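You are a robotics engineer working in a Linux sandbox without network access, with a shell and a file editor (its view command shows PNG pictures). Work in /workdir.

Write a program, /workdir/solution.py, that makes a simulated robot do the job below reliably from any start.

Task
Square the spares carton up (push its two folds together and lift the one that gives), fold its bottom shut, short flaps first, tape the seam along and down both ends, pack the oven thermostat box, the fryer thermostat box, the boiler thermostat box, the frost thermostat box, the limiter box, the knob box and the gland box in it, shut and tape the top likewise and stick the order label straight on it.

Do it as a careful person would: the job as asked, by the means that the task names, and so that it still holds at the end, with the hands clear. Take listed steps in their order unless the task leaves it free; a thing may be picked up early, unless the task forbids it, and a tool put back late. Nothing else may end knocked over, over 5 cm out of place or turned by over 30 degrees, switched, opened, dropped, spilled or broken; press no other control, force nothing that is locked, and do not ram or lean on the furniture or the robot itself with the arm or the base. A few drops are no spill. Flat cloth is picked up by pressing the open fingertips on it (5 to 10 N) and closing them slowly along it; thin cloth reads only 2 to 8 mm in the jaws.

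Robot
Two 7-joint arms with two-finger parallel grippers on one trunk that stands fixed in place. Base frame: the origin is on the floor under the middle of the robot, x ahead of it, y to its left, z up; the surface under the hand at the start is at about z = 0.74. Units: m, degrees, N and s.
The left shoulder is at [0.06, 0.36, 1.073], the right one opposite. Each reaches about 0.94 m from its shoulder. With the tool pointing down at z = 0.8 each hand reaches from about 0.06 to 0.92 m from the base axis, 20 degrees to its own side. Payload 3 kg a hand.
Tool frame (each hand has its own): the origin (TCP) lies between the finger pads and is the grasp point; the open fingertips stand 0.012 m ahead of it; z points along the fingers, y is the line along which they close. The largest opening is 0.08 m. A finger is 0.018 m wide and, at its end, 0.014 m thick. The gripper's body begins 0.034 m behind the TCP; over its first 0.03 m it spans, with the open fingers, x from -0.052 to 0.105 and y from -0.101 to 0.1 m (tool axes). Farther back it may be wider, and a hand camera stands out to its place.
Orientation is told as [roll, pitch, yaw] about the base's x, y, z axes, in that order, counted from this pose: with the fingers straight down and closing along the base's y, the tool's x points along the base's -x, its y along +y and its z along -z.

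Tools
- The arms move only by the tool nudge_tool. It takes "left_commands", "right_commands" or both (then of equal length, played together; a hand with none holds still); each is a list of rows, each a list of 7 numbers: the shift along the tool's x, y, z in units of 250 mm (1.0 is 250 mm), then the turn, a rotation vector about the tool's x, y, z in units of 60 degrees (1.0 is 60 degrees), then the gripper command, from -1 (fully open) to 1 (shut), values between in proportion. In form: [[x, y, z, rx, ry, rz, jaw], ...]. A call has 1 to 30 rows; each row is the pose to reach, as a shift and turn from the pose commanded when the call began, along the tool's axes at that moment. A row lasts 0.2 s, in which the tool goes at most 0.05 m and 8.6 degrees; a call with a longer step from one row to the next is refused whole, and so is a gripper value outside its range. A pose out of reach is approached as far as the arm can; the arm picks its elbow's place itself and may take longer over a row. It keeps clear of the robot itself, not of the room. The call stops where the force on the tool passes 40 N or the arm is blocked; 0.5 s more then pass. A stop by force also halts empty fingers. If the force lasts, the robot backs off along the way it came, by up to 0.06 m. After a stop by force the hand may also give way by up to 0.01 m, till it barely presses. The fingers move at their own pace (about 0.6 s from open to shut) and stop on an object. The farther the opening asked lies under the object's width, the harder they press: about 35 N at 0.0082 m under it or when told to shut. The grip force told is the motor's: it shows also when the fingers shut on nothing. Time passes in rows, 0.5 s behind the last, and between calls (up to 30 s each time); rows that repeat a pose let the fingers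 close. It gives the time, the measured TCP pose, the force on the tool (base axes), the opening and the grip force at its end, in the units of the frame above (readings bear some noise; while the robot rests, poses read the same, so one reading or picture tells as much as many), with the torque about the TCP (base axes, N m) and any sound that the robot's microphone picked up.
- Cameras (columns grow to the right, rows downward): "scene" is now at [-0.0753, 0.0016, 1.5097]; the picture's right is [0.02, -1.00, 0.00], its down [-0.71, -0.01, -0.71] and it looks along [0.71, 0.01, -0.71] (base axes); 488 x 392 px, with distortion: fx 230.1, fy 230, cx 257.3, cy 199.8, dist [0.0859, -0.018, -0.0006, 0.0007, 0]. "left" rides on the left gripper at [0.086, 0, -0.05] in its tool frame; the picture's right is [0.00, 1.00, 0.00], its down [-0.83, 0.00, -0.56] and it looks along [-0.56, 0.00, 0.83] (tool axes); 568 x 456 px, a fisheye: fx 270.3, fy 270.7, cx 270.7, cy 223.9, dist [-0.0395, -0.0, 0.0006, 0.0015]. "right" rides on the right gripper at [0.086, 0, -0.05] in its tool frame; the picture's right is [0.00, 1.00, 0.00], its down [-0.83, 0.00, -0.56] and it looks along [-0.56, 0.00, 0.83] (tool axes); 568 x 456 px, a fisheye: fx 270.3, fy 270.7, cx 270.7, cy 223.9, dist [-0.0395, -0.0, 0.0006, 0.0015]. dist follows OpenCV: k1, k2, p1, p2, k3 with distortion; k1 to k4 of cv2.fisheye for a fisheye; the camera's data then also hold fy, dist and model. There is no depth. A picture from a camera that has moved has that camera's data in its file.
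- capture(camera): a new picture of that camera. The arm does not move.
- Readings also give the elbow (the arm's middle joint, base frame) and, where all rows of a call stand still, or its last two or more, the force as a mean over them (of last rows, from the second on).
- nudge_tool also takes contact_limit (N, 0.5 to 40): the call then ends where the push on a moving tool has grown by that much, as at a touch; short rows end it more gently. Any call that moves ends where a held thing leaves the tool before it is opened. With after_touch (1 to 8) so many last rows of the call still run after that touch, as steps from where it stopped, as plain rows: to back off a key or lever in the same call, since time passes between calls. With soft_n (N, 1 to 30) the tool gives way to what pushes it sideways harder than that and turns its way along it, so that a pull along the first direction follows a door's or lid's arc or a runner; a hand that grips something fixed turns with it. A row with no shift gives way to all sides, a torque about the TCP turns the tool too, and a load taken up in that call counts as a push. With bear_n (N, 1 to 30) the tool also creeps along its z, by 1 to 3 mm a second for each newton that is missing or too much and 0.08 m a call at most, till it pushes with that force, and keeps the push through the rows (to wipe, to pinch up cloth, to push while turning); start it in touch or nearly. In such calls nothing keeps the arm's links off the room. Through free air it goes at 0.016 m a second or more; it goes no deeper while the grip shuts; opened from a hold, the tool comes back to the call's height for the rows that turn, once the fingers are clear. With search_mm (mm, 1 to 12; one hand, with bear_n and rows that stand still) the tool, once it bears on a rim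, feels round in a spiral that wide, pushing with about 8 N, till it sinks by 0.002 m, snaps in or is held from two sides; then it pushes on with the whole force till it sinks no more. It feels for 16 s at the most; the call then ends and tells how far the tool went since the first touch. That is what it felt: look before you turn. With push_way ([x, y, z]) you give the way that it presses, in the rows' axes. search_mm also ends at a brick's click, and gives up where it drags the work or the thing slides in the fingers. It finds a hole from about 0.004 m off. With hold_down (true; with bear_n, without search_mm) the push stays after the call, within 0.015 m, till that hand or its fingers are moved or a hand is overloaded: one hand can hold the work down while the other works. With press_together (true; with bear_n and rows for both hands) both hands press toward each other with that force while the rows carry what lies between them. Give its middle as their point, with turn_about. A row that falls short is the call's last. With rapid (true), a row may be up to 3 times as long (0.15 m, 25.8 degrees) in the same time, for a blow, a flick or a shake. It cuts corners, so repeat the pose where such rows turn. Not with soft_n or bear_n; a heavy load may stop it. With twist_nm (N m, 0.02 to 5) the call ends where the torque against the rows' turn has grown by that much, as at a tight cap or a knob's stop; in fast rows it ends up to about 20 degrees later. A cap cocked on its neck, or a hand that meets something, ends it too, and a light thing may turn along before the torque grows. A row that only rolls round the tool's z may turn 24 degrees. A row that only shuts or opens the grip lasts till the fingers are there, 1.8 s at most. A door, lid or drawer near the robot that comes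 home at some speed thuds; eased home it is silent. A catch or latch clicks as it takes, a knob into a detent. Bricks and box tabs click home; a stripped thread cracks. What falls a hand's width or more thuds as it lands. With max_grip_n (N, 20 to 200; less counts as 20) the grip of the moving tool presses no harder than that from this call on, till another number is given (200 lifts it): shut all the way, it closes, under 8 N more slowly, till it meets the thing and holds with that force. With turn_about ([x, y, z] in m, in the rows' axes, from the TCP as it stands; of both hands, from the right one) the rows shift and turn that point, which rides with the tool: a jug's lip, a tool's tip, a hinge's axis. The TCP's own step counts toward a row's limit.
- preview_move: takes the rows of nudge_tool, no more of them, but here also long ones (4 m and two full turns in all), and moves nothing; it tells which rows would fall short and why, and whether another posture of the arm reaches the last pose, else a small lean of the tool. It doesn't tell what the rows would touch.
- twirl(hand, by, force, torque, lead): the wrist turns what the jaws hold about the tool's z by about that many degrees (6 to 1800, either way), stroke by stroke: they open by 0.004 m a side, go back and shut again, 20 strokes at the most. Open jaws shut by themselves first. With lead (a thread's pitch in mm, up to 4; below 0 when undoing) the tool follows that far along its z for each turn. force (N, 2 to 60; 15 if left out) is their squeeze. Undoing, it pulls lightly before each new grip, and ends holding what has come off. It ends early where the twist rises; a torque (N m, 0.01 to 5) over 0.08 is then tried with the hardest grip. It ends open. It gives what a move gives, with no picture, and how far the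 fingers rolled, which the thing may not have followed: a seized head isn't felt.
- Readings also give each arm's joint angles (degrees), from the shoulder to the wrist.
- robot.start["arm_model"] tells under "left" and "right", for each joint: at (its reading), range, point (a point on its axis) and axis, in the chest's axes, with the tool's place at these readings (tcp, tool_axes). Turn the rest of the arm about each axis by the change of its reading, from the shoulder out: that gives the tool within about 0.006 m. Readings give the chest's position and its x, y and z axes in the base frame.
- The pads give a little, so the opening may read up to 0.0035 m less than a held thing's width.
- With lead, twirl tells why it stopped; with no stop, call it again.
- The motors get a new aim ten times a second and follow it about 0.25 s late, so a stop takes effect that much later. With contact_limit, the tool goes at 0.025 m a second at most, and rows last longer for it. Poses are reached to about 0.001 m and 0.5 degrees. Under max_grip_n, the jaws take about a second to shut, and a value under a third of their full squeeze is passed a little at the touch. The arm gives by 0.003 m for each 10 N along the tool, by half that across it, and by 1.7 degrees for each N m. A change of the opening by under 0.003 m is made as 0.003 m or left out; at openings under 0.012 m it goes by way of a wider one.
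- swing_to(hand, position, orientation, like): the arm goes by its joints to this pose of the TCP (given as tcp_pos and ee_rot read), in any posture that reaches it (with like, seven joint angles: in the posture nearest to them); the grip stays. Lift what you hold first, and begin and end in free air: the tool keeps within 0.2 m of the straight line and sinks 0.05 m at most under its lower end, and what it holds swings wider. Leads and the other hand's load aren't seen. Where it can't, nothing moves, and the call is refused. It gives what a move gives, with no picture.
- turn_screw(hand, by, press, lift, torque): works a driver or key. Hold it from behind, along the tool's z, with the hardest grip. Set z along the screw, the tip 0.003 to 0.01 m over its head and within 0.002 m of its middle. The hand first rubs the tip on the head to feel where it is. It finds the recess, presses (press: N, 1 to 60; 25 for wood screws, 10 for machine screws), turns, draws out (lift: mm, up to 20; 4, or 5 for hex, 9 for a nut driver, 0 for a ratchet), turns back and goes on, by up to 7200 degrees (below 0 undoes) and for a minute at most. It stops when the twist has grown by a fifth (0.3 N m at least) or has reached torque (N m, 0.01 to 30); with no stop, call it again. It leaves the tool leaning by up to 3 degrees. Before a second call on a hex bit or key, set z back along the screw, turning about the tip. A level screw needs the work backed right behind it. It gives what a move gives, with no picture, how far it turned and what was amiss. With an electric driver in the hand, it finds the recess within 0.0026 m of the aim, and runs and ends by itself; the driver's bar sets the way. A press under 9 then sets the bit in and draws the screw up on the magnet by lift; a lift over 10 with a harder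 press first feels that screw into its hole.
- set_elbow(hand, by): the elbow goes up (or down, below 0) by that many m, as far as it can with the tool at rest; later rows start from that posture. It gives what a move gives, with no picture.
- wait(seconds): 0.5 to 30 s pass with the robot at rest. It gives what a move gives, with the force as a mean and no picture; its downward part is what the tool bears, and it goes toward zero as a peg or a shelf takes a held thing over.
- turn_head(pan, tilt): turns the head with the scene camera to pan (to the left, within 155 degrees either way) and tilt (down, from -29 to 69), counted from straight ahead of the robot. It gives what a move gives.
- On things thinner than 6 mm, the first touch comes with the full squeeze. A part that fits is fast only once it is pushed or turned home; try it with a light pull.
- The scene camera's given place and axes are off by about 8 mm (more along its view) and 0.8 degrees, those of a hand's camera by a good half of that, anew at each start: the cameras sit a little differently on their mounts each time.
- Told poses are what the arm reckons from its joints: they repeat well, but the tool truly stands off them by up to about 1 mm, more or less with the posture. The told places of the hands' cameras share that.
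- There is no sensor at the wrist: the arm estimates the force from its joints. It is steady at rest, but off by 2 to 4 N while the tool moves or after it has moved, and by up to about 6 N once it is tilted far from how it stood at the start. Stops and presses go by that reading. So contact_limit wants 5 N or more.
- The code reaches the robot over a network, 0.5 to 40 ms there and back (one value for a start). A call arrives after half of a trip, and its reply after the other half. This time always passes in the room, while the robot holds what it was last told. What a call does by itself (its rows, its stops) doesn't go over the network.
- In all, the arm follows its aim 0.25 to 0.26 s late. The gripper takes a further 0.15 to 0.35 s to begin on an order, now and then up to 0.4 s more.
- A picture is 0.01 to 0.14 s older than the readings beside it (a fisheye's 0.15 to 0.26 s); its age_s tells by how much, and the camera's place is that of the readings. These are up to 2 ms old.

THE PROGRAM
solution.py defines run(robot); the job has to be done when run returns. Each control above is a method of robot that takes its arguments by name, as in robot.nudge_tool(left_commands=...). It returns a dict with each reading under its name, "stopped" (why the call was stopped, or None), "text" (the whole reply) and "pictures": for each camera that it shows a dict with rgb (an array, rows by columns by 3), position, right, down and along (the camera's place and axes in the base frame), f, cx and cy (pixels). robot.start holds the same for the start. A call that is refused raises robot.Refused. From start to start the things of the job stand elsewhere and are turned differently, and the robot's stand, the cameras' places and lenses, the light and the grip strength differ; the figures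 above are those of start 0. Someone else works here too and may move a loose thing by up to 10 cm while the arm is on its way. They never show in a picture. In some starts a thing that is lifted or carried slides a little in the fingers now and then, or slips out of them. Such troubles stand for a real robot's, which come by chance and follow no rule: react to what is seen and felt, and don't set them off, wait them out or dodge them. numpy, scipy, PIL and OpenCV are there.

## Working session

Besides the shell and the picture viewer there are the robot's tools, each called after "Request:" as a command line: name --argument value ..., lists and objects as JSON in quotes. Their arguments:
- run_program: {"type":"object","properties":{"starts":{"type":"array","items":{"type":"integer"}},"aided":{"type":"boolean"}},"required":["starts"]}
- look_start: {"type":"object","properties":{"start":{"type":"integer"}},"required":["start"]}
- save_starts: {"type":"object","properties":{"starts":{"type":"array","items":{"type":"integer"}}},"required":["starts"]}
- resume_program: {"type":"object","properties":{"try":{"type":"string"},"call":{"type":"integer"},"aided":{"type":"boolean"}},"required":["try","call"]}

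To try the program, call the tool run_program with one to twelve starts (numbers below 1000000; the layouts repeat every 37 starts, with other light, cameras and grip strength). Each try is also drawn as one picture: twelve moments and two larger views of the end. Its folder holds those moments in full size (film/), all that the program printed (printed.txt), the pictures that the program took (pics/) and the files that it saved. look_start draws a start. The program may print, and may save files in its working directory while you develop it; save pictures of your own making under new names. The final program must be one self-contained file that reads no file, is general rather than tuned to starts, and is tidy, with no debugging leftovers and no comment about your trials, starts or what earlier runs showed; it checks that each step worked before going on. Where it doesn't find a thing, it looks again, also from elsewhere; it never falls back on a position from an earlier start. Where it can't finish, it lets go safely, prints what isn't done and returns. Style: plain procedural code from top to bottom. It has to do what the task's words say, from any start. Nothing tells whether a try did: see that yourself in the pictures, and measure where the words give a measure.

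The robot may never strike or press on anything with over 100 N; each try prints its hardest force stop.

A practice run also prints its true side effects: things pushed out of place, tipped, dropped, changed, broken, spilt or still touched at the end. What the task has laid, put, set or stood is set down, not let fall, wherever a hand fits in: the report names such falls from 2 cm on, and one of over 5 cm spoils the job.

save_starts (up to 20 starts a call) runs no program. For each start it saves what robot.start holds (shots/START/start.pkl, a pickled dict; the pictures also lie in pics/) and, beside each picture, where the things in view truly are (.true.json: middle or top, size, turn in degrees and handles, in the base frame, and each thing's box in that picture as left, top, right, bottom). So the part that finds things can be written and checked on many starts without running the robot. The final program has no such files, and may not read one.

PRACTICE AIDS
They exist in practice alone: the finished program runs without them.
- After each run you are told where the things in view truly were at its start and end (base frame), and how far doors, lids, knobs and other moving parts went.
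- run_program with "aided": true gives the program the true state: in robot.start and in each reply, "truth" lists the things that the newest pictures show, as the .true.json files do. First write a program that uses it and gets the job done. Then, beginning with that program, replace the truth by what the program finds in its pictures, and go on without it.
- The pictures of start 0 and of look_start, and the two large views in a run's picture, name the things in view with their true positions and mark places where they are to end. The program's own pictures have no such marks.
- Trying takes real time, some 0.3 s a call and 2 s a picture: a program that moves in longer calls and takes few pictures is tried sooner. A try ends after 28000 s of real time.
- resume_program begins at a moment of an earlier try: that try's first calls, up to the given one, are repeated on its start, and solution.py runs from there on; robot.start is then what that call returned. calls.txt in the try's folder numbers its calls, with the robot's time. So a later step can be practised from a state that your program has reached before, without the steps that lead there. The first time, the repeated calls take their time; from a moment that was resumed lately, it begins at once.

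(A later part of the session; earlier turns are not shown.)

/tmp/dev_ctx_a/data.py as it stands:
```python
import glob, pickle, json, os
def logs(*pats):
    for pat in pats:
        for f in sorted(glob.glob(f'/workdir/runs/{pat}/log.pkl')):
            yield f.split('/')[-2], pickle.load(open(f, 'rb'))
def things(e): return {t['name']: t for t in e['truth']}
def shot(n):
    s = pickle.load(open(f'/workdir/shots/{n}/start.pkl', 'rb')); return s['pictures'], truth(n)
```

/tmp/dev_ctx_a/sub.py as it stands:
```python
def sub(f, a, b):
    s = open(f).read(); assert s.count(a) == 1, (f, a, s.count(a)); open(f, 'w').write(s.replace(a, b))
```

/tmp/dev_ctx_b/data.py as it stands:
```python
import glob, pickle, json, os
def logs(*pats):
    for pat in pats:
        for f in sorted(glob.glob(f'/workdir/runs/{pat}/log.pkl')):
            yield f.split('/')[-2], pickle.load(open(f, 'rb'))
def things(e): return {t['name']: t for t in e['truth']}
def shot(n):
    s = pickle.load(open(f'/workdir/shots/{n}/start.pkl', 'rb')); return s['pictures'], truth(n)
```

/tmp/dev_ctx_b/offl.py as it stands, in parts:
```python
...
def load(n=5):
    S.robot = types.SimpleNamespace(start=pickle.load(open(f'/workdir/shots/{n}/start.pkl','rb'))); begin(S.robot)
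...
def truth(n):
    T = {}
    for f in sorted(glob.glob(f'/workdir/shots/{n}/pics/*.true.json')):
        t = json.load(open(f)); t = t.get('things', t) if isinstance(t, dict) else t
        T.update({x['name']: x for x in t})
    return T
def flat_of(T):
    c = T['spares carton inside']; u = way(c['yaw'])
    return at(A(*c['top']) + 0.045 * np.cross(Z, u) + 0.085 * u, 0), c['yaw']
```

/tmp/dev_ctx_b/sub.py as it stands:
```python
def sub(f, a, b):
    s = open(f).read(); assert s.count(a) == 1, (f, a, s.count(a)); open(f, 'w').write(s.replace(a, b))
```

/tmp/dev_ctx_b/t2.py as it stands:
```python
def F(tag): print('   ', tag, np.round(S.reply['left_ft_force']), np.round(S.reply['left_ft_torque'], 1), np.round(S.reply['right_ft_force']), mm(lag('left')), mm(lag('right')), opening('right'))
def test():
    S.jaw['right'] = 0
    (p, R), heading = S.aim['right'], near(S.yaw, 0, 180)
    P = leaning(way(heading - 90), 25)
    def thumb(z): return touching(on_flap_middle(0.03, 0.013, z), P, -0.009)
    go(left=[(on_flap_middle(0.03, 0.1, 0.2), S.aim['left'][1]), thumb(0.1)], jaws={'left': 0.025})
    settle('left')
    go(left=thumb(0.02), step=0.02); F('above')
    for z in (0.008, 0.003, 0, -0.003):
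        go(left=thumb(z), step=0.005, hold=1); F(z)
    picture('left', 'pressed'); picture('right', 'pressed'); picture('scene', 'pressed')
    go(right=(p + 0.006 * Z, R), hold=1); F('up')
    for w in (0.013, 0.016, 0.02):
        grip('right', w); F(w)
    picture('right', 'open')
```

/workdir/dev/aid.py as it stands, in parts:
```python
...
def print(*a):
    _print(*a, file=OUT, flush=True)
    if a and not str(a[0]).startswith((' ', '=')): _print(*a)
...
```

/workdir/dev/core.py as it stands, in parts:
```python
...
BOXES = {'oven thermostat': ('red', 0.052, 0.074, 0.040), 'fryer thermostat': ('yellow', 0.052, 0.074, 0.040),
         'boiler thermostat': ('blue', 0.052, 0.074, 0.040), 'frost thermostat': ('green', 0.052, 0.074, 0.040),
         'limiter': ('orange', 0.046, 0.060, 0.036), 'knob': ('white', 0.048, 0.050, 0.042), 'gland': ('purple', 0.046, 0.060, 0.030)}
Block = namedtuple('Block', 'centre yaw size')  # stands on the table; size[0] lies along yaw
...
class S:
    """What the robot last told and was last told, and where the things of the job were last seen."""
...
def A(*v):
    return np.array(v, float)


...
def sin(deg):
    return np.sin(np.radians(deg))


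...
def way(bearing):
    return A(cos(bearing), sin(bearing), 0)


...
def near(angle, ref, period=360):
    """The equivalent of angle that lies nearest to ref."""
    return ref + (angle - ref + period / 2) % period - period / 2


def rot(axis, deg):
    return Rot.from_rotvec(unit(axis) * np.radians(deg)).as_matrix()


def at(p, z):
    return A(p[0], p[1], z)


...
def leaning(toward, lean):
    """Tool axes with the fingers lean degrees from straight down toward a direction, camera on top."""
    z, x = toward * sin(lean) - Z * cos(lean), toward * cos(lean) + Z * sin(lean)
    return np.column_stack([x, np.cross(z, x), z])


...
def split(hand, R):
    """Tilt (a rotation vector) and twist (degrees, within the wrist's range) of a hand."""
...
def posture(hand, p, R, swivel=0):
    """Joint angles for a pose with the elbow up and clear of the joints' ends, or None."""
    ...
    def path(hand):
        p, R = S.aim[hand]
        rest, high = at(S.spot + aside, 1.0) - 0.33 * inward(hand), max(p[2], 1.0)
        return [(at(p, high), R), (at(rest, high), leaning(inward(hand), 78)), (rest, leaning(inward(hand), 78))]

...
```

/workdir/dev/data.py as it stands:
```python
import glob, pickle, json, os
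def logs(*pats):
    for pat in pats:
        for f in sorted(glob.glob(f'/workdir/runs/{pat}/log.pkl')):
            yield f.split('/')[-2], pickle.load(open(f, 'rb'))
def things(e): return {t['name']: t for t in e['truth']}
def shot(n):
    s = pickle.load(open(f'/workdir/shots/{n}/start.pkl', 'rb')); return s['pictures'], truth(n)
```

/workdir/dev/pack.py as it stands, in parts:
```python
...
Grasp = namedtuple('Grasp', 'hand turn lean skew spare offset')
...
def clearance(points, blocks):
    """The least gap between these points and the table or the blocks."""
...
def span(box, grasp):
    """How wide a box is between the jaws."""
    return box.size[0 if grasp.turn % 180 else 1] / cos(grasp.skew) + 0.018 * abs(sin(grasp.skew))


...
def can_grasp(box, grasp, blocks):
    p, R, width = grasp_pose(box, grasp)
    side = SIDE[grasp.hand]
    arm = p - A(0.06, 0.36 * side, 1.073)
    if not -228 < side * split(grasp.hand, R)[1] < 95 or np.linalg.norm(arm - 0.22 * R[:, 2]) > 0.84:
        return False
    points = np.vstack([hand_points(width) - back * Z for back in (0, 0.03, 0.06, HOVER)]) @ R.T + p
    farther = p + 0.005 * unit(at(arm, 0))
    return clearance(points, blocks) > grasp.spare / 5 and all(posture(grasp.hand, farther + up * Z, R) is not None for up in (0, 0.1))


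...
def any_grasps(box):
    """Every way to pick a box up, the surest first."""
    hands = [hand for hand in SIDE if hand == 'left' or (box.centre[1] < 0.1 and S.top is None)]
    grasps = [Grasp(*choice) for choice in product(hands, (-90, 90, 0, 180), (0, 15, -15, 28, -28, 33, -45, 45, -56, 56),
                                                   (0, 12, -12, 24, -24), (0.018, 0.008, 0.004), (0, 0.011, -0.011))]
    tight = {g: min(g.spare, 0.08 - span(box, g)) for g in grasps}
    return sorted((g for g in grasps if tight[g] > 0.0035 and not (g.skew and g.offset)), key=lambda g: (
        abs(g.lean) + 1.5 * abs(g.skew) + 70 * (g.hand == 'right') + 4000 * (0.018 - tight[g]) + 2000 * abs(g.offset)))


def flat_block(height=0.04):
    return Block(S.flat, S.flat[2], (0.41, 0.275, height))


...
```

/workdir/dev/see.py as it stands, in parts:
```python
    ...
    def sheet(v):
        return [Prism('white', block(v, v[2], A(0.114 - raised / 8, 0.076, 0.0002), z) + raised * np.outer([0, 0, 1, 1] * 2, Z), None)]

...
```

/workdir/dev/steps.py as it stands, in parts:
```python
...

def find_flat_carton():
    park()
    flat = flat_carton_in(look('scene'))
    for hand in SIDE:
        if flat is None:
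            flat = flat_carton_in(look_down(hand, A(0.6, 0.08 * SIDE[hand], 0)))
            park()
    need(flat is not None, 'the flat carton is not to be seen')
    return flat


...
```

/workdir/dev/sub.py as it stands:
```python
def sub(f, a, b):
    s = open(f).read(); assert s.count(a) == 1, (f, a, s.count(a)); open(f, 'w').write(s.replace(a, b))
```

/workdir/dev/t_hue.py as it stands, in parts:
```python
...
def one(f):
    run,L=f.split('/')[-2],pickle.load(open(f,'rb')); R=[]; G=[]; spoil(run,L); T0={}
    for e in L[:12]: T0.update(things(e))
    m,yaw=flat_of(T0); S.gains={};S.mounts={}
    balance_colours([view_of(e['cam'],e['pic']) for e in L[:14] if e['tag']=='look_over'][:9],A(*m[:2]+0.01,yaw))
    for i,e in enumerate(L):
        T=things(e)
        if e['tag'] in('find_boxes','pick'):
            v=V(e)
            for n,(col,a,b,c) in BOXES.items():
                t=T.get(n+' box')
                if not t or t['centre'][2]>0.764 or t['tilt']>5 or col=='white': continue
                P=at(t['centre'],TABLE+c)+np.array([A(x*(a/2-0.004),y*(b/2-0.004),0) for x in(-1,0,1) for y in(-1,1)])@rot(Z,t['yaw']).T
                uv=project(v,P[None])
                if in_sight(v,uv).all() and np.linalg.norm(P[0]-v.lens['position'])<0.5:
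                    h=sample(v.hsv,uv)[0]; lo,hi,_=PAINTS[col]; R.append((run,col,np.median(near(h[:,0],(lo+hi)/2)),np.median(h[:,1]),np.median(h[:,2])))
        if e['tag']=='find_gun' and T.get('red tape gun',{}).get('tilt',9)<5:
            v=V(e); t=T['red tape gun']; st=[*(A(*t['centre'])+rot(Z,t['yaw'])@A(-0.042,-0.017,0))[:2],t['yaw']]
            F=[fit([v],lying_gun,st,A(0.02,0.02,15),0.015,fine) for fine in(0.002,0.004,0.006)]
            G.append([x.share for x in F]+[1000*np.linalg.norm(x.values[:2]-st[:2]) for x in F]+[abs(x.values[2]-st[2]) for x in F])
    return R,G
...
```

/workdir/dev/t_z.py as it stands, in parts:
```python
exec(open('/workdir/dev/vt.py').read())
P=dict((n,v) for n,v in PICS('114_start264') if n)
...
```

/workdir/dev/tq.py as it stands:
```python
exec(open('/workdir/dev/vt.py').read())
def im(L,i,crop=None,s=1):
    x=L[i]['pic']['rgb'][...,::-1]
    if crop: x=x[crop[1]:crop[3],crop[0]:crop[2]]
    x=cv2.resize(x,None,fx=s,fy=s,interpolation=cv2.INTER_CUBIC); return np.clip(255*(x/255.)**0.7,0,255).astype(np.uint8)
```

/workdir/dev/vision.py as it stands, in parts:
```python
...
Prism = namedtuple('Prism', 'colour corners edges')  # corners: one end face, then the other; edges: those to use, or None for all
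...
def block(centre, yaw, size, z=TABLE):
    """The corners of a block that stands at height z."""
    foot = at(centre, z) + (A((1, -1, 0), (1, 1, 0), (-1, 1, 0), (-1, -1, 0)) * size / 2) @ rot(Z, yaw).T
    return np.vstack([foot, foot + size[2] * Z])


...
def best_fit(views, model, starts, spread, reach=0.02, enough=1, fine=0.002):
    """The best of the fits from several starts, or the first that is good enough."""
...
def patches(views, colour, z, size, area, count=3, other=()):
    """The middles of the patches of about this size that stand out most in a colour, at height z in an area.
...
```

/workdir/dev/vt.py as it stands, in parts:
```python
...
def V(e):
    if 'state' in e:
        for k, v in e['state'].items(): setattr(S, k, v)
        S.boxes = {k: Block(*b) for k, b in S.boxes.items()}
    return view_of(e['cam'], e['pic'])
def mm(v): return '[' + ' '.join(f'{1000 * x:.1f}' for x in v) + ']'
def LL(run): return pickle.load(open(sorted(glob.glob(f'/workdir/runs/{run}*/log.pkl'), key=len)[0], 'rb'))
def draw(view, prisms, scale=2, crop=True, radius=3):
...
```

```bash
cd /workdir/dev; grep -nE "STAGE|move|gripped|BOX|placed|TROUBLE|box" /workdir/runs/115_start308/log.txt | cut -c1-170 | head -50; echo; tail -32 /workdir/runs/115_start303/log.txt | cut -c1-200
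```

```text
10:   BOX gland 0.86 [927 360] err [-3 -3] -3 False 0 11
11:   move boiler thermostat (('right', 180, -45, 0, 0.018, 0), '[565 230 0]', -270)
12:   BOX boiler thermostat 0.94 [903 -62] err [-31 -26] -0 False 0 12
13:   move fryer thermostat (('left', 90, -28, 0, 0.018, 0), '[805 350 0]', -180)
14:   gripped fryer thermostat 0.0512 100.0
15:   move gland (('left', 90, -45, 0, 0.018, 0), '[685 530 0]', -180)
16:   gripped gland 0.0452 129.6
17:   move boiler thermostat None
18:   move boiler thermostat None
19:   move boiler thermostat None
20:   move boiler thermostat None
49:   gun gripped [-42 17 -0] -6.0 0 0.0219
95:== 5 pack the boxes call 261 t 546
97:   gripped oven thermostat 0.0508 566.8
100:   gripped fryer thermostat 0.0508 595.3
102:The fryer thermostat box: stopped in row 6 (left hand): the held thing left the tool; the commanded pose is now the measured one
103:   gripped fryer thermostat 0.0508 619.5
107:pack_boxes: the boiler thermostat box cannot be reached
108:   TROUBLE call 315 t 639 ['pack_boxes:1704'] qL[ 28  32  14  83 -29  88 -131] qR[-23 26  6 109 67 92 43]
110:pack_boxes: the boiler thermostat box cannot be reached
111:   TROUBLE call 328 t 662 ['pack_boxes:1704'] qL[ 3 -3  1 112  0 71  4] qR[-23 26  6 109 67 92 43]
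113:pack_boxes: the boiler thermostat box cannot be reached
114:   TROUBLE call 339 t 679 ['pack_boxes:1704'] qL[ 3 -3  2 112  0 71  4] qR[-23 26  6 109 67 92 43]
115:Not done: pack the boxes; fold the top shut; tape the top; stick the label on.

== 2 fold the bottom shut call 95 t 182
   carton [-2 -1] 89.1 sk12 1.00 err [-0 0] 1.1
   shorts [0.04 0.05]
   carton [-3 -2] 88.9 sk-0 1.00 err [-1 -0] -0.1
   shorts [0.03 0.03]
   flaps [2. 1.] {'rbf': 48, 'lbf': 48}
   carton [10 -1] 88.9 sk-1 1.00 err [-0 -0] -0.1
   shorts [2.35 2.56]
   flaps [42.  0.] {'rbf': 87, 'lbf': 87}
   carton [-2 -1] 89.4 sk-1 1.00 err [-1 -0] 0.4
   shorts [2.44 2.34]
   flaps [41. 42.] {'rbf': 87, 'lbf': 87}
== 3 tape the bottom call 124 t 248
   carton [-2 -1] 89.2 sk-1 1.00 err [-1 -0] 0.2
   turned F [2 -2 1] [1 2 3] lag [0 0 -1] [0 1 -0] th=90 lbf=86 rbf=86 fbf=41 bbf=41 [634 -10 921] 0.0
   carton [-1 1] 0.3 sk0 1.00 err [0 1] 0.3
   gun [630 -377] -0.2 0.99 err [2 -0] 0.8
   label [733 -522] 6.6 1.00 err [1 1] -0.4
   aside 0.0
   gun gripped [-39 17 0] 0.0 0 0.0218
   force 26.1
tape_seam: stopped in row 15 (right hand): the held thing left the tool; the commanded pose is now the measured one
   TROUBLE call 147 t 288 ['tape_seam:1680', 'tape:1451', 'go:165'] qL[-11 25 -6 110 72 94 42] qR[-8 12 8 98 35 63 26]
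put_gun_back: the tape gun is not to be seen
   TROUBLE call 164 t 308 ['put_gun_back:1424', 'find_gun:1342'] qL[-13 26 -7 108 70 97 42] qR[ -8 -9 -8 118 -1 71 -35]
put_gun_back: the tape gun is not to be seen
   TROUBLE call 181 t 328 ['put_gun_back:1424', 'find_gun:1342'] qL[-15 27 -8 106 68 100 42] qR[ -5 -9 -10 119 -2 70 -35]
   settle right False [-1 -1 -0]
put_gun_back: the tape gun is not to be seen
   TROUBLE call 199 t 350 ['put_gun_back:1424', 'find_gun:1342'] qL[-17 28 -9 102 67 103 43] qR[ -2 -9 -13 119 -2 70 -34]
tape_seam: the tape gun is not to be seen
   TROUBLE call 204 t 354 ['tape_seam:1676'] qL[-19 30 -10 99 66 106 44] qR[ -2 -10 -12 115 -2 75 -34]
```

```bash
cd /workdir/dev; cat > /tmp/q.py <<'E'
exec(open('/workdir/dev/tq.py').read())
L=LL('115_start264'); M=LL('115_start308'); G=LL('115_start303')
print([(i,e['tag'],e['cam']) for i,e in enumerate(G)][-22:])
for n,t in things(L[0]).items():
    if 'carton' not in n: print(n,{k:v for k,v in t.items() if k in('centre','size','yaw','tilt')})
for e in G[-16:]:
    t=things(e).get('red tape gun')
    if t: print(t); break
sheet([im(L,14),im(L,15),im(L,17),im(M,12),im(G,len(G)-13),im(G,len(G)-12)],3)
E
python3 /tmp/q.py
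```

```text
[(29, 'turned', 'scene'), (30, 'find_carton', 'left'), (31, 'find_carton', 'right'), (32, 'find_gun', 'right'), (33, 'gun gripped', 'scene'), (34, 'trouble', 'scene'), (35, 'find_gun', 'right'), (36, 'find_on_right', 'right'), (37, 'find_on_right', 'right'), (38, 'find_on_right', 'right'), (39, 'trouble', 'scene'), (40, 'find_gun', 'right'), (41, 'find_on_right', 'right'), (42, 'find_on_right', 'right'), (43, 'find_on_right', 'right'), (44, 'trouble', 'scene'), (45, 'find_gun', 'right'), (46, 'find_on_right', 'right'), (47, 'find_on_right', 'right'), (48, 'find_on_right', 'right'), (49, 'trouble', 'scene'), (50, 'trouble', 'scene')]
oven thermostat box {'centre': [0.53, 0.245, 0.76], 'size': [0.052, 0.074, 0.04], 'yaw': -113.0, 'tilt': 0}
fryer thermostat box {'centre': [0.645, 0.265, 0.76], 'size': [0.052, 0.074, 0.04], 'yaw': -93.0, 'tilt': 0}
boiler thermostat box {'centre': [0.841, 0.105, 0.76], 'size': [0.052, 0.074, 0.04], 'yaw': 126.0, 'tilt': 0}
frost thermostat box {'centre': [0.593, 0.42, 0.76], 'size': [0.052, 0.074, 0.04], 'yaw': 90.0, 'tilt': 0}
limiter box {'centre': [0.909, 0.337, 0.758], 'size': [0.046, 0.06, 0.036], 'yaw': 97.0, 'tilt': 0}
knob box {'centre': [0.897, 0.27, 0.761], 'size': [0.048, 0.05, 0.042], 'yaw': -177.0, 'tilt': 0}
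gland box {'centre': [0.822, 0.192, 0.755], 'size': [0.046, 0.06, 0.03], 'yaw': 82.0, 'tilt': 0}
order label {'centre': [0.675, -0.485, 0.815], 'size': [0.076, 0.114, 0.0], 'yaw': -90.0, 'tilt': 0}
label feeder {'centre': [0.701, -0.485, 0.777], 'size': [0.12, 0.118, 0.075], 'yaw': -90.0, 'tilt': 0}
red tape gun {'centre': [0.654, -0.325, 0.769], 'size': [0.307, 0.125, 0.058], 'yaw': 0.0, 'tilt': 0}
```

View /workdir/view/a.png

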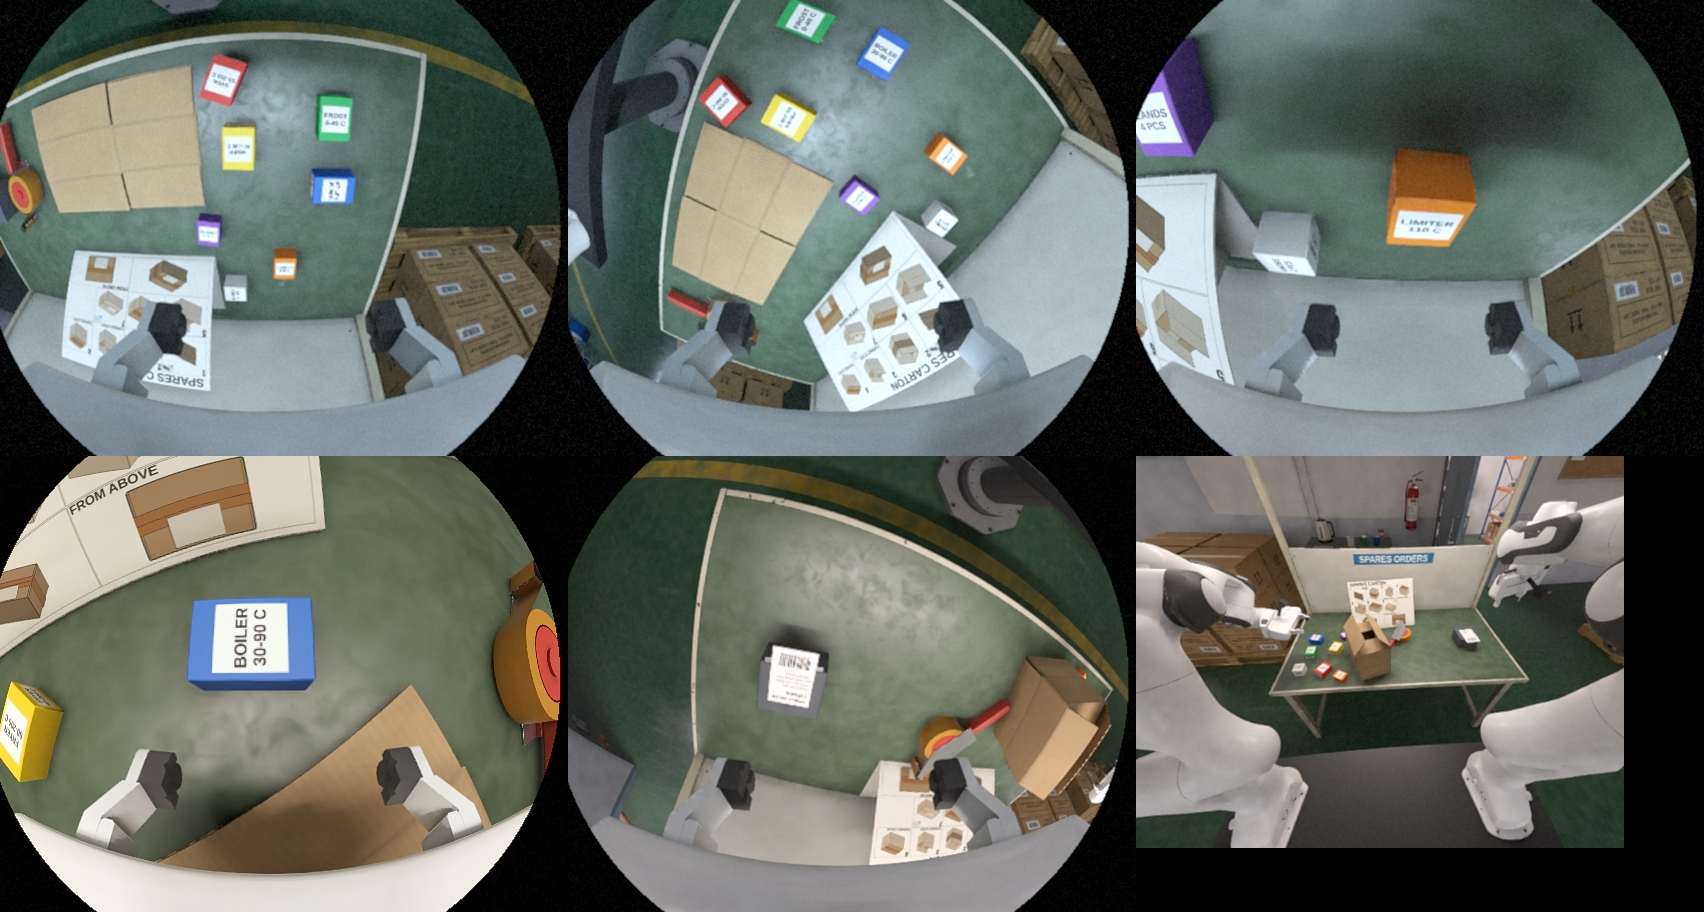

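```bash
cd /workdir/dev; for f in /workdir/runs/{09,10,11}*_start*/printed.txt; do grep -HE "(tape_seam|take_gun|put_gun_back).*left the tool" $f | sed 's/.workdir.runs.//; s/.printed.txt//; s/: the held.*//' ; done; echo; ls -d /workdir/runs/{09,10,11}*_start* | wc -l; grep -lE "left the tool" /workdir/runs/{09,10,11}*_start*/printed.txt | wc -l; ls /workdir/runs/115_start303 /workdir/runs/115_start303/film | head -30; sed -n 143,149p /workdir/runs/115_start303/calls.txt
```

```text
092_start14:tape_seam: stopped in row 1 (right hand)
107_start9:take_gun: stopped in row 5 (right hand)
107_start9:tape_seam: stopped in row 4 (right hand)
108_start9:take_gun: stopped in row 5 (right hand)
109_start45:take_gun: stopped in row 8 (right hand)
110_start66:tape_seam: stopped in row 10 (right hand)
112_start71:take_gun: stopped in row 5 (right hand)
112_start97:take_gun: stopped in row 5 (right hand)
115_start303:tape_seam: stopped in row 15 (right hand)
115_start306:tape_seam: stopped in row 10 (right hand)
115_start309:take_gun: stopped in row 6 (right hand)

95
26
/workdir/runs/115_start303:
calls.txt
film
film.png
log.pkl
log.txt
pics
printed.txt
solution.py
stages.pkl

/workdir/runs/115_start303/film:
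00_0s.png
01_19s.png
02_41s.png
03_68s.png
04_94s.png
05_122s.png
06_156s.png
07_201s.png
08_260s.png
09_288s.png
10_328s.png
11_354s.png
143 279.5 s nudge_tool
144 279.5 s capture
145 282.0 s nudge_tool
146 285.6 s nudge_tool
147 287.6 s wait
148 287.6 s capture
149 288.7 s nudge_tool
```

```bash
cd /workdir/dev; cat x.py t2.py; cat aid.py main.py | cut -c1-200
```

```text
#!/usr/bin/env python3
# x.py RUN LOGINDEX|stage:N CALL testfile : dev build that runs test() from a call, with the state of a log entry
import sys, pickle, glob
run, idx, call, tf = sys.argv[1:5]; d = sorted(glob.glob(f'/workdir/runs/{run}*/'), key=len)[0]
st = pickle.load(open(d + 'stages.pkl', 'rb'))[int(idx[6:])][1] if idx.startswith('stage') else pickle.dumps(pickle.load(open(d + 'log.pkl', 'rb'))[int(idx)]['state'])
src = ''.join(open('/workdir/dev/' + f + '.py').read() for f in 'core aid vision see job pack gun label steps'.split()) + open(tf).read()
src += f'''
FROM, UNTIL, PATIENCE = 0, 9, 4
def run(robot):
    begin(Count(robot, {call}))
    for k, v in pickle.loads({st!r}).items(): setattr(S, k, v)
    S.boxes = {{k: Block(*b) for k, b in S.boxes.items()}}
    try: test()
    except SystemExit: pass
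    except Trouble as e: print('TROUBLE', e, [f'{{f.name}}:{{f.lineno}}' for f in traceback.extract_tb(e.__traceback__)][1:]); picture('scene', 'trouble')
    finally: dump()
'''
open('/workdir/solution.py', 'w').write(src); compile(src, 'solution', 'exec')
def test():
    global play
    views, seen = bring_to(90)
    _play = play
    def play(paths, jaws=None, **o):
        n = len(next(iter(paths.values())))
        if n != 23: return _play(paths, jaws, **o)
        for k in range(0, n, 2):
            try: _play({h: p[k:k + 2] for h, p in paths.items()}, {h: j[k:k + 2] for h, j in jaws.items()}, **o)
            finally:
                TRUE.clear(); picture('scene', f'r{k + 2}'); a = angles()
                print('  ', k + 2, *[f"F{np.round(S.reply[h + '_ft_force'])} T{np.round(S.reply[h + '_ft_torque'], 1)} lag{mm(lag(h))} o{1000 * opening(h):.0f}/{1000 * S.jaw[h]:.0f}" for h in SIDE], {k: round(v) for k, v in a.items() if k[1:] == 'tf'})
                if k + 2 in (14, 18): picture('left', 'l'); picture('right', 'r')
    crease_long(False, 0)
    st('done', 't')


import pickle, traceback
OUT = open('log.txt', 'w')
_print = print
def print(*a):
    _print(*a, file=OUT, flush=True)
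    if a and not str(a[0]).startswith((' ', '=')): _print(*a)
LOG, TRUE, TAG, QUIET, LOUD = [], {}, [""], True, ("end", "taped", "flipped", "done", "turned")
def aided(): return 'truth' in S.robot.start
def record(camera, reply):
    import sys
    t = reply.get('truth') or []
    if isinstance(t, dict): t = t.get('things', t)
    if getattr(S, 'stamp', None) != round(S.reply['clock'], 1): TRUE.clear(); S.stamp = round(S.reply['clock'], 1)
    TRUE.update({x['name']: x for x in t}); f = sys._getframe(2)
    while f.f_code.co_name in ('look', 'look_down', '<listcomp>'): f = f.f_back
    LOG.append({'cam': camera, 'tag': TAG[0] or f.f_code.co_name, 'pic': reply['pictures'][camera], 'truth': t, 'pose': {h: pose(h) for h in SIDE}, 'open': {h: opening(h) for h in SIDE}, 'state': stat
def picture(camera, tag): TAG[0] = tag; record(camera, S.robot.capture(camera=camera))
def dump(): pickle.dump(LOG, open('log.pkl', 'wb'))
def mm(v): return '[' + ' '.join(f'{1000 * x:.0f}' for x in v) + ']'
def qq(): return 'qL' + str(np.round(S.reply['left_joint angles']).astype(int)).replace('  ', ' ') + ' qR' + str(np.round(S.reply['right_joint angles']).astype(int)).replace('  ', ' ')
def angles():
    a = {''.join(w[0] for w in n[14:].split()): t['now'] for n, t in TRUE.items() if n.startswith('spares carton') and 'now' in t}
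    a['th'] = a.get('lw') or a.get('rw') or 180 - a.get('bw', 180)
    return a
def st(tag, which=''):
    if QUIET and tag not in LOUD: return
    TRUE.clear(); picture('scene', tag)
    g = lambda v: '[' + ' '.join(f'{x:.0f}' for x in v) + ']'
    a = angles(); c = TRUE.get('spares carton inside', {}); f = TRUE.get('spares carton', {})
    print('  ', tag, 'F', g(S.reply['left_ft_force']), g(S.reply['right_ft_force']), 'lag', mm(lag('left')), mm(lag('right')), f"th={a['th']:.0f}",
          ' '.join(f'{k}={a[k]:.0f}' for k in ([n + which + 'f' for n in 'lrfb'] if which else []) if k in a), mm(c.get('top', f.get('centre', []))), c.get('yaw', f.get('yaw')))
def true_carton():
    th = angles()['th'] or 90
    if 'spares carton inside' in TRUE:
        c = TRUE['spares carton inside']; up = 1 if c['top'][2] > 0.85 else -1; u = way(c['yaw']); n = up * np.cross(Z, u)
        return at(A(*c['top']) - 0.085 * n + 0.085 * (cos(th) * u + sin(th) * n), 0), c['yaw'], th
    c = TRUE['spares carton']; up = 1 if c['centre'][2] > 0.84 else -1; u = way(c['yaw']); n = up * np.cross(Z, u)
    return at(A(*c['centre']) + 0.002 * n + 0.085 * (cos(th) * u + sin(th) * n), 0), c['yaw'], th
def chk_carton(f):
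    out = f'   carton {mm(S.centre[:2] - S.spot[:2])} {near(S.yaw, 45, 180):.1f} sk{f.values[3]:.0f} {f.share:.2f}'
    if 'spares carton inside' in TRUE or 'spares carton' in TRUE:
        c, yaw, th = true_carton(); out += f' err {mm(S.centre[:2] - c[:2])} {near(S.yaw - yaw, 0, 180):.1f}'
    print(out)
def chk_flat():
    c = TRUE.get('spares carton inside'); out = f'   flat {mm(S.flat[:2])} {S.flat[2]:.1f}'
    if c: u = way(c['yaw']); out += f" err {mm(S.flat[:2] - (A(*c['top']) + 0.045 * np.cross(Z, u) + 0.085 * u)[:2])} {S.flat[2] - c['yaw']:.1f}"
    print(out)
def chk_flaps(an):
    a = angles(); print('   flaps', np.round(an), {k: round(v) for k, v in a.items() if k[1:] == 'bt'[S.top < 0.9] + 'f'})
def chk_box(name, share, b, tol):
    t = TRUE.get(name + ' box')
    if b is None: print('   BOX', name, 'none'); return
    d, a = (b.centre[:2] - t['centre'][:2], near(b.yaw - t['yaw'], 0, 90 if name == 'knob' else 180)) if t else (np.zeros(2), 0)
    if share < 0.7 or np.abs(d).max() > tol or abs(a) > 3 or b.size != BOXES[name][1:]: print('   BOX', name, f'{share:.2f}', mm(b.centre[:2]), 'err', mm(d), f'{a:.0f}', b.size != BOXES[name][1:], t a
def chk_gun(f):
    t = TRUE.get('red tape gun'); print('   gun', mm(f.values[:2]), f'{f.values[2]:.1f} {f.share:.2f}', t and ('err ' + mm(f.values[:2] - (A(*t['centre']) + rot(Z, t['yaw']) @ A(-0.042, -0.017, 0))[:2
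def chk_label(f):
    t = TRUE.get('order label'); print('   label', mm(f.values[:2]), f'{f.values[2]:.1f} {f.share:.2f}', t and ('err ' + mm(f.values[:2] - t['centre'][:2]) + f" {near(f.values[2] - t['yaw'] - 90, 0, 1
def snap(tag, cam):
    if not aided(): return
    TRUE.clear(); picture(cam, tag); gun_truth(tag)
def gun_truth(tag):
    t = TRUE.get('red tape gun'); p, R = pose('right')
    if t and tag.startswith('gun'): print('  ', tag, mm(BRACE @ R.T @ (t['centre'] - p)), t['yaw'], t['tilt'], opening('right'))
def show_boxes():
    if len(S.boxes) in (0, 3):
        TRUE.clear(); picture('left', 'inside')
        print('  ', ' '.join(f"{k[:3]}{mm(t['centre'] - S.centre)}{near(t['yaw'], 90, 180):.0f}/{t['tilt']}" for k, t in TRUE.items() if k.endswith(' box') and np.linalg.norm(at(t['centre'], 0) - S.ce
def lb(tag):
    pass
def finale():
    TRUE.clear(); picture('scene', 'final')
    over('left', at(S.centre + A(0.2, 0.1, 0), 0), upright(-30), height=1.0); picture('left', 'final'); park()
    if aided():
        c, yaw, th = true_carton(); t = TRUE.get('order label') or next((x for e in LOG[::-1] for x in e['truth'] if x['name'] == 'order label'))
        print('   FINAL label', mm(rot(Z, -near(yaw, 0, 180)) @ (t['centre'] - c)), near(t['yaw'] - 90 - yaw, 0, 180), t['tilt'], 'troubles', getattr(S, 'troubles', 0), 't', round(S.reply['clock']), '
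class Count:
    def __init__(s, robot, n): s.r, s.n = robot, n
    def __getattr__(s, k):
        v = getattr(s.r, k)
        if k in ('start', 'Refused'): return v
        def f(**a):
            out = v(**a); s.n += 1; return out
        return f
KEYS = ('gains', 'mounts', 'corner', 'flat', 'spot', 'centre', 'yaw', 'top', 'gun', 'label', 'boxes', 'piles', 'home', 'armed')
def state():
    import copy
    d = {k: copy.deepcopy(getattr(S, k)) for k in KEYS}; d['boxes'] = {k: tuple(b) for k, b in d['boxes'].items()}; return d
STAGES = {}
def dev_stage(index):
    if index == FROM and STATE:
        for k, v in pickle.loads(STATE).items(): setattr(S, k, v)
        S.boxes = {k: Block(*b) for k, b in S.boxes.items()}
    if FROM <= index <= UNTIL:
        print('==', index, STEPS[index][0], 'call', S.robot.n, 't', round(S.reply['clock'])); STAGES[index] = S.robot.n, pickle.dumps(state()); pickle.dump(STAGES, open('stages.pkl', 'wb'))
    return FROM <= index < UNTIL
def dev_trouble(e):
    print('   TROUBLE call', S.robot.n, 't', round(S.reply['clock']), [f'{f.name}:{f.lineno}' for f in traceback.extract_tb(e.__traceback__)][1:-2], qq()); picture('scene', 'trouble')
    S.troubles = getattr(S, 'troubles', 0) + 1
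    if S.troubles > PATIENCE: raise SystemExit
def tails():
    stand_back(0.17 * X); picture('left', 'far'); stand_back(-0.2 * X); picture('left', 'near')


_run = run
def run(robot):
    try: _run(Count(robot, CALL))
    except SystemExit: pass
    finally: dump()
```

```bash
cd /workdir/dev; cat > /tmp/q.py <<'E'
exec(open('/workdir/dev/vt.py').read())
import os
n=0; seen=set()
for f in sorted(glob.glob('/workdir/runs/*/log.pkl'),reverse=True):
    run=f.split('/')[-2]; st=run.split('start')[1]
    if int(run[:3])<95 or os.path.getsize(f)<2e7 or st in seen: continue
    L=pickle.load(open(f,'rb'))
    if L[0]['tag'] not in('find_flat_carton','look_over'): continue
    seen.add(st); first={}; out=[]; done=set()
    for i,e in enumerate(L):
        for name,t in things(e).items():
            if not (name.endswith('box') or name in('red tape gun','label feeder','spares carton')) or name in done: continue
            c=A(*t['centre'])
            if name not in first: first[name]=(c,t['yaw']); continue
            d=c-first[name][0]
            if np.linalg.norm(d)>0.012:
                done.add(name)
                if abs(d[2])<0.003 and np.linalg.norm(d)<0.11 and abs(near(t['yaw']-first[name][1],0))<25:
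                    last=[things(x)[name]['centre'] for x in L[i:i+2] if name in things(x)][-1]
                    out.append(f"{name[:6]}@{i}:{e['tag']} {mm(first[name][0][:2])}->{mm(last[:2])} dyaw{near(t['yaw']-first[name][1],0):.0f}".replace('.0',''))
    n+=1
    if out: print(run,*out,sep=' | ')
print(n)
E
python3 /tmp/q.py
```

```text
115_start310 | red ta@32:gun gripped [704 -325]->[832 -8] dyaw0
115_start309 | boiler@62:find_boxes [518 224]->[597 203] dyaw2
115_start308 | boiler@12:pick [891 -73]->[952 -21] dyaw-1 | red ta@34:gun gripped [783 -333]->[833 -10] dyaw0
115_start307 | frost @66:find_boxes [725 404]->[670 354] dyaw0
115_start306 | limite@68:find_boxes [638 407]->[725 374] dyaw-2
115_start305 | red ta@34:gun gripped [704 -225]->[833 72] dyaw0
115_start264 | knob b@14:find_boxes [897 270]->[989 233] dyaw-5
113_start97 | red ta@16:square_up [650 -357]->[654 -370] dyaw-19
113_start71 | red ta@34:gun gripped [654 -375]->[833 -9] dyaw0
113_start69 | frost @14:find_boxes [561 205]->[505 281] dyaw-4
113_start40 | knob b@15:find_gun [790 166]->[756 259] dyaw20
112_start99 | knob b@13:find_boxes [876 243]->[939 238] dyaw0
112_start81 | knob b@13:find_boxes [854 34]->[859 -40] dyaw1
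112_start104 | red ta@15:square_up [655 -346]->[655 -364] dyaw0
110_start67 | red ta@13:square_up [655 -346]->[657 -358] dyaw-2
110_start65 | boiler@62:find_boxes [734 401]->[794 368] dyaw0
110_start62 | frost @64:find_boxes [503 380]->[519 284] dyaw5
110_start60 | red ta@14:square_up [650 -357]->[659 -390] dyaw-1 | gland @75:find_boxes [773 458]->[707 474] dyaw-1
110_start58 | red ta@13:square_up [685 -290]->[692 -305] dyaw-3
110_start56 | red ta@13:square_up [686 -222]->[702 -262] dyaw-5
109_start57 | red ta@32:gun gripped [654 -375]->[834 -2] dyaw0
109_start47 | fryer @14:find_boxes [810 37]->[785 -51] dyaw-7
109_start45 | red ta@32:trouble [655 -262]->[677 -314] dyaw13
107_start27 | boiler@59:find_boxes [763 250]->[812 303] dyaw1
107_start24 | fryer @17:find_boxes [682 349]->[699 438] dyaw-1
098_start16 | frost @62:find_boxes [603 315]->[526 281] dyaw0
098_start12 | red ta@34:gun gripped [783 -333]->[833 -10] dyaw0
098_start11 | spares@21:trouble [635 20]->[634 36] dyaw0
095_start2 | boiler@63:pick [695 362]->[679 369] dyaw6
55
```

```bash
cd /workdir/dev; cat offl.py; cat > /tmp/q.py <<'E'
exec(open('/workdir/dev/vt.py').read())
m=S.robot.start['arm_model']['left']
print(np.round(m['range'])); P=np.array(m['point']); print(np.round(P,3), np.round(np.linalg.norm(np.diff(np.vstack([P,m['tcp']]),axis=0),axis=1),3))
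for lean in (0,30,45,56,64,72):
    row=[]
    for az in (-25,0):
      for dl in (0,25):
        best=0
        for d in np.arange(0.7,1.1,0.005):
            p=A(0.06,0.36,0.77)+d*way(az)
            if posture('left',p,leaning(way(az+dl),lean)) is not None: best=d
            elif best: break
        row.append(round(best,3))
    print(lean,*row)
E
python3 /tmp/q.py
```

```text
import pickle, types
exec(open('/workdir/dev/core.py').read())
def load(n=5):
    S.robot = types.SimpleNamespace(start=pickle.load(open(f'/workdir/shots/{n}/start.pkl','rb'))); begin(S.robot)
load()
np.set_printoptions(precision=3, suppress=True, linewidth=160)
import json, glob
def truth(n):
    T = {}
    for f in sorted(glob.glob(f'/workdir/shots/{n}/pics/*.true.json')):
        t = json.load(open(f)); t = t.get('things', t) if isinstance(t, dict) else t
        T.update({x['name']: x for x in t})
    return T
def flat_of(T):
    c = T['spares carton inside']; u = way(c['yaw'])
    return at(A(*c['top']) + 0.045 * np.cross(Z, u) + 0.085 * u, 0), c['yaw']
[[-164.  164.]
 [ -99.   99.]
 [-164.  164.]
 [   6.  174.]
 [-164.  164.]
 [ -33.  179.]
 [-209.  119.]]
[[0.06  0.36  0.   ]
 [0.06  0.36  0.   ]
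 [0.009 0.359 0.312]
 [0.09  0.36  0.325]
 [0.459 0.365 0.19 ]
 [0.459 0.365 0.19 ]
 [0.547 0.366 0.083]] [0.    0.316 0.083 0.393 0.    0.138 0.1  ]
0 0.8 0.8 0.8 0.8
30 0.88 0.87 0.88 0.87
45 0.89 0.89 0.89 0.89
56 0.89 0.89 0.89 0.89
64 0.87 0.89 0.88 0.89
72 0 0.89 0.86 0.89
```

```bash
cd /workdir/dev; cat t_lay.py | head -30; cat > t_far.py <<'E'
import sys
exec(open('/workdir/dev/vt.py').read())
from multiprocessing import Pool
if len(sys.argv)>1: exec(open(sys.argv[1]).read())
def one(n):
    T=truth(n); rng=np.random.default_rng(n); out=[]
    m,yaw=flat_of(T); S.flat=A(*m[:2],yaw); S.top=None; S.corner=A(0.43,0.6,0); S.spot=A(0.635,max(-0.01,T['red tape gun']['centre'][1]+0.293),0)
    B={k:Block(at(T[k+' box']['centre'],0),T[k+' box']['yaw'],BOXES[k][1:]) for k in BOXES if k+' box' in T}
    for k,b in B.items():
        for _ in range(6):
            for _ in range(50):
                c=b.centre+rng.uniform(0.06,0.1)*way(rng.uniform(0,360)); nb=b._replace(centre=c,yaw=b.yaw+rng.normal(0,5))
                pts=block(c,nb.yaw,A(*nb.size))[4:]*A(1,1,0)+0.76*Z
                if clearance(np.vstack([pts,at(c,0.76)]),[x for j,x in B.items() if j!=k]+[flat_block()])>0.005 and 0.47<c[0]<1.02 and c[1]<0.56: break
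            d=min(np.linalg.norm(c[:2]-(0.06,s)) for s in (0.36,-0.36))
            if d<0.8: out.append((n,k,d,True,c)); continue
            S.boxes={**B,k:nb}
            ok=any(can_grasp(nb,g,[x for j,x in B.items() if j!=k and min(np.linalg.norm(x.centre[:2]-(0.06,s)) for s in (0.36,-0.36))>0.8]+[flat_block(0.016)]) for g in any_grasps(nb))
            out.append((n,k,d,ok,c))
    return out
with Pool(2) as P: R=sum(P.map(one,range(0,37,2)),[])
d=np.array([r[2] for r in R]); ok=np.array([r[3] for r in R]); print(len(R),1-ok.mean())
for a in np.arange(0.8,1.0,0.01):
    s=(d>=a)&(d<a+0.01); print(f'{a:.2f}',s.sum(),(~ok[s]).sum(),end=' | ')
E
time python3 t_far.py
```

```text
exec(open('/workdir/dev/vt.py').read())
import re
def layout(n):
    T=truth(n)
    for d in glob.glob('/workdir/runs/*_start*/log.pkl'):
        if ('red tape gun' in T and 'order label' in T): break
        if int(re.search(r'start(\d+)',d).group(1))%37==n:
            try: L=pickle.load(open(d,'rb'))
            except Exception: continue
            for e in L[:12]:
                for t in e['truth']: T.setdefault(t['name'],t)
    return T
import os
if not os.path.exists('lay.pkl'): pickle.dump({n:layout(n) for n in range(37)},open('lay.pkl','wb'))
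LAY=pickle.load(open('lay.pkl','rb'))
def setup(n):
    load(n); T=LAY[n]; m,yaw=flat_of(T); S.flat=A(*m[:2],yaw); g=T.get('red tape gun'); l=T.get('order label')
    S.gun=g and (at(A(*g['centre'])+rot(Z,g['yaw'])@A(-0.042,-0.017,0),0),g['yaw']); S.label=l and (at(l['centre'],0),near(l['yaw']+90,0,180))
if __name__=='__main__':
  for n in range(37):
    setup(n); out=f'{n} flat {mm(S.flat[:2])} {S.flat[2]:.0f}'
    if S.gun:
        hub=S.gun[0]+rot(Z,S.gun[1])@HUB; gap,aside,_=(hub - at(S.flat, 0)) @ rot(Z, S.flat[2]) - A(LONG + WIDE, -0.018, 0)
        out+=f' gun {mm(S.gun[0][:2])} {S.gun[1]:.0f} gap {gap*1000:.0f} aside {aside*1000:.0f}'
    if S.label:
        c,h=S.label; R,p=sideways(h+75,33),at(c,LABEL_Z+0.005)+rot(Z,h)@LABEL_GRIP
        w=lambda q:np.linalg.norm(q-0.22*R[:,2]-A(0.06,-0.36,1.073))
        out+=f' label {mm(c[:2])} {h:.0f} reach '+' '.join(f"{w(q):.3f}{'' if posture('right',q,R) is not None else '!'}" for q in (p-0.04*way(h+75),p,p+0.02*way(h)+0.105*Z))
    print(out.replace('.0 ',' ').replace('.0]',']'))multiprocessing.pool.RemoteTraceback: 
"""
Traceback (most recent call last):
  File "/workdir/dev/t_far.py", line 7, in one
    m,yaw=flat_of(T); S.flat=A(*m[:2],yaw); S.top=None; S.corner=A(0.43,0.6,0); S.spot=A(0.635,max(-0.01,T['red tape gun']['centre'][1]+0.293),0)
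                                                                                                         ~^^^^^^^^^^^^^^^^
KeyError: 'red tape gun'
"""

The above exception was the direct cause of the following exception:

Traceback (most recent call last):
  File "/workdir/dev/t_far.py", line 21, in <module>
    with Pool(2) as P: R=sum(P.map(one,range(0,37,2)),[])
                             ~~~~~^^^^^^^^^^^^^^^^^^^
KeyError: 'red tape gun'

real	0m30.249s
user	0m29.877s
sys	0m0.157s
```

```bash
cd /workdir/dev; sed -i "s/T=truth(n);/T=pickle.load(open('lay.pkl','rb'))[n];/" t_far.py; time python3 t_far.py
```

```text
multiprocessing.pool.RemoteTraceback: 
"""
Traceback (most recent call last):
  File "/workdir/dev/t_far.py", line 7, in one
    m,yaw=flat_of(T); S.flat=A(*m[:2],yaw); S.top=None; S.corner=A(0.43,0.6,0); S.spot=A(0.635,max(-0.01,T['red tape gun']['centre'][1]+0.293),0)
                                                                                                         ~^^^^^^^^^^^^^^^^
KeyError: 'red tape gun'
"""

The above exception was the direct cause of the following exception:

Traceback (most recent call last):
  File "/workdir/dev/t_far.py", line 21, in <module>
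    with Pool(2) as P: R=sum(P.map(one,range(0,37,2)),[])
                             ~~~~~^^^^^^^^^^^^^^^^^^^
KeyError: 'red tape gun'

real	1m21.980s
user	2m30.751s
sys	0m0.107s
```

```bash
cd /workdir/dev; sed -i "s/; S.spot=A(0.635,max.*$//" t_far.py; time python3 t_far.py
```

```text
798 0.04636591478696739
0.80 13 0 | 0.81 11 0 | 0.82 9 0 | 0.83 18 0 | 0.84 13 0 | 0.85 16 0 | 0.86 15 0 | 0.87 13 0 | 0.88 9 0 | 0.89 9 3 | 0.90 6 6 | 0.91 8 8 | 0.92 8 8 | 0.93 6 6 | 0.94 4 4 | 0.95 1 1 | 0.96 1 1 | 0.97 0 0 | 0.98 0 0 | 0.99 0 0 | 
real	1m22.632s
user	2m41.113s
sys	0m0.130s
```

```bash
cd /workdir/dev; PYTHONPATH=. python3 - <<'E'
from sub import sub
sub('pack.py',"""    grasps = [Grasp(*choice) for choice in product(hands, (-90, 90, 0, 180), (0, 15, -15, 28, -28, 33, -45, 45, -56, 56),
                                                   (0, 12, -12, 24, -24), (0.018, 0.008, 0.004), (0, 0.011, -0.011))]
    tight = {g: min(g.spare, 0.08 - span(box, g)) for g in grasps}
    return sorted((g for g in grasps if tight[g] > 0.0035 and not (g.skew and g.offset)), key=lambda g: (
""","""    grasps = [Grasp(*choice) for choice in product(hands, (-90, 90, 0, 180), (0, 15, -15, 28, -28, 33, -45, 45, -56, 56), (0, 12, -12, 24, -24),
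                                                   (0.018, 0.008, 0.004), (0, 0.011, -0.011, 0.02, -0.02, 0.026, -0.026, 0.033, -0.033))]
    grasps = [g for g in grasps if abs(g.offset) + 0.026 * abs(sin(g.skew)) < box.size[1 if g.turn % 180 else 0] / 2 - 0.0035]
    tight = {g: min(g.spare, 0.08 - span(box, g)) for g in grasps}
    return sorted((g for g in grasps if tight[g] > 0.0035), key=lambda g: (
""")
sub('pack.py',"""    if not -228 < side * split(grasp.hand, R)[1] < 95 or np.linalg.norm(arm - 0.22 * R[:, 2]) > 0.84:
""","""    if not -228 < side * split(grasp.hand, R)[1] < 95 or np.linalg.norm(arm - 0.22 * R[:, 2]) > 0.84 or np.linalg.norm(arm) > 0.945:
""")
E
time python3 t_far.py; sed -i 's/farther = p + 0.005/farther = p + 0.002/' pack.py; python3 t_far.py
```

```text
798 0.03884711779448624
0.80 13 0 | 0.81 11 0 | 0.82 9 0 | 0.83 18 0 | 0.84 13 0 | 0.85 16 0 | 0.86 15 0 | 0.87 13 0 | 0.88 9 0 | 0.89 9 1 | 0.90 6 2 | 0.91 8 8 | 0.92 8 8 | 0.93 6 6 | 0.94 4 4 | 0.95 1 1 | 0.96 1 1 | 0.97 0 0 | 0.98 0 0 | 0.99 0 0 | 798 0.036340852130325785
0.80 13 0 | 0.81 11 0 | 0.82 9 0 | 0.83 18 0 | 0.84 13 0 | 0.85 16 0 | 0.86 15 0 | 0.87 13 0 | 0.88 9 0 | 0.89 9 1 | 0.90 6 2 | 0.91 8 7 | 0.92 8 7 | 0.93 6 6 | 0.94 4 4 | 0.95 1 1 | 0.96 1 1 | 0.97 0 0 | 0.98 0 0 | 0.99 0 0 | 
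real	1m0.256s
user	1m50.728s
sys	0m0.122s
```

```bash
cd /workdir/dev; sed -i 's/farther = p + 0.002/farther = p + 0.005/' pack.py; cat > /tmp/q.py <<'E'
exec(open('/workdir/dev/tq.py').read())
G=LL('115_start303'); H=LL('107_start9')
def bar(v):
    R=rot(Z,v[3])@rot(Y,-v[4]); return [Prism('red',v[:3]+block(A(0,0),0,A(0.126,0.025,0.025),-0.0125)@R.T,None)]
ims=[]
for L,ids in ((G,(35,37)),(H,(115,116))):
    vs=[V(L[i]) for i in ids]
    P=patches(vs,'red',0.77,0.05,(0.44,1.0,-0.65,0.2),4); print(P)
    f=best_fit(vs,bar,[(*p[:2],0.77,yaw,0) for p in P for yaw in range(0,180,20)],A(0.03,0.03,0.012,30,15),0.02,0.95,0.006); print(f)
    ims+=[draw(v,bar(f.values),1,False) for v in vs]
ims+=[cv2.resize(cv2.imread(f),(568,456)) for f in ('/workdir/runs/115_start303/film/10_328s.png',sorted(glob.glob('/workdir/runs/092_start14/film/*'))[-1])]
sheet(ims,3)
E
python3 /tmp/q.py
```

```text
[array([ 0.688, -0.03 ,  0.   ]), array([ 0.748, -0.066,  0.   ]), array([ 0.824, -0.138,  0.   ])]
Fit(values=array([  0.728,  -0.045,   0.756, 147.587,  -4.644]), share=np.float64(0.8705882352941177))
[array([ 0.756, -0.406,  0.   ]), array([ 0.58 , -0.258,  0.   ]), array([ 0.644, -0.294,  0.   ]), array([ 0.628, -0.242,  0.   ])]
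Fit(values=array([ 0.608, -0.294,  0.76 , 32.452, 16.701]), share=np.float64(1.0))
```

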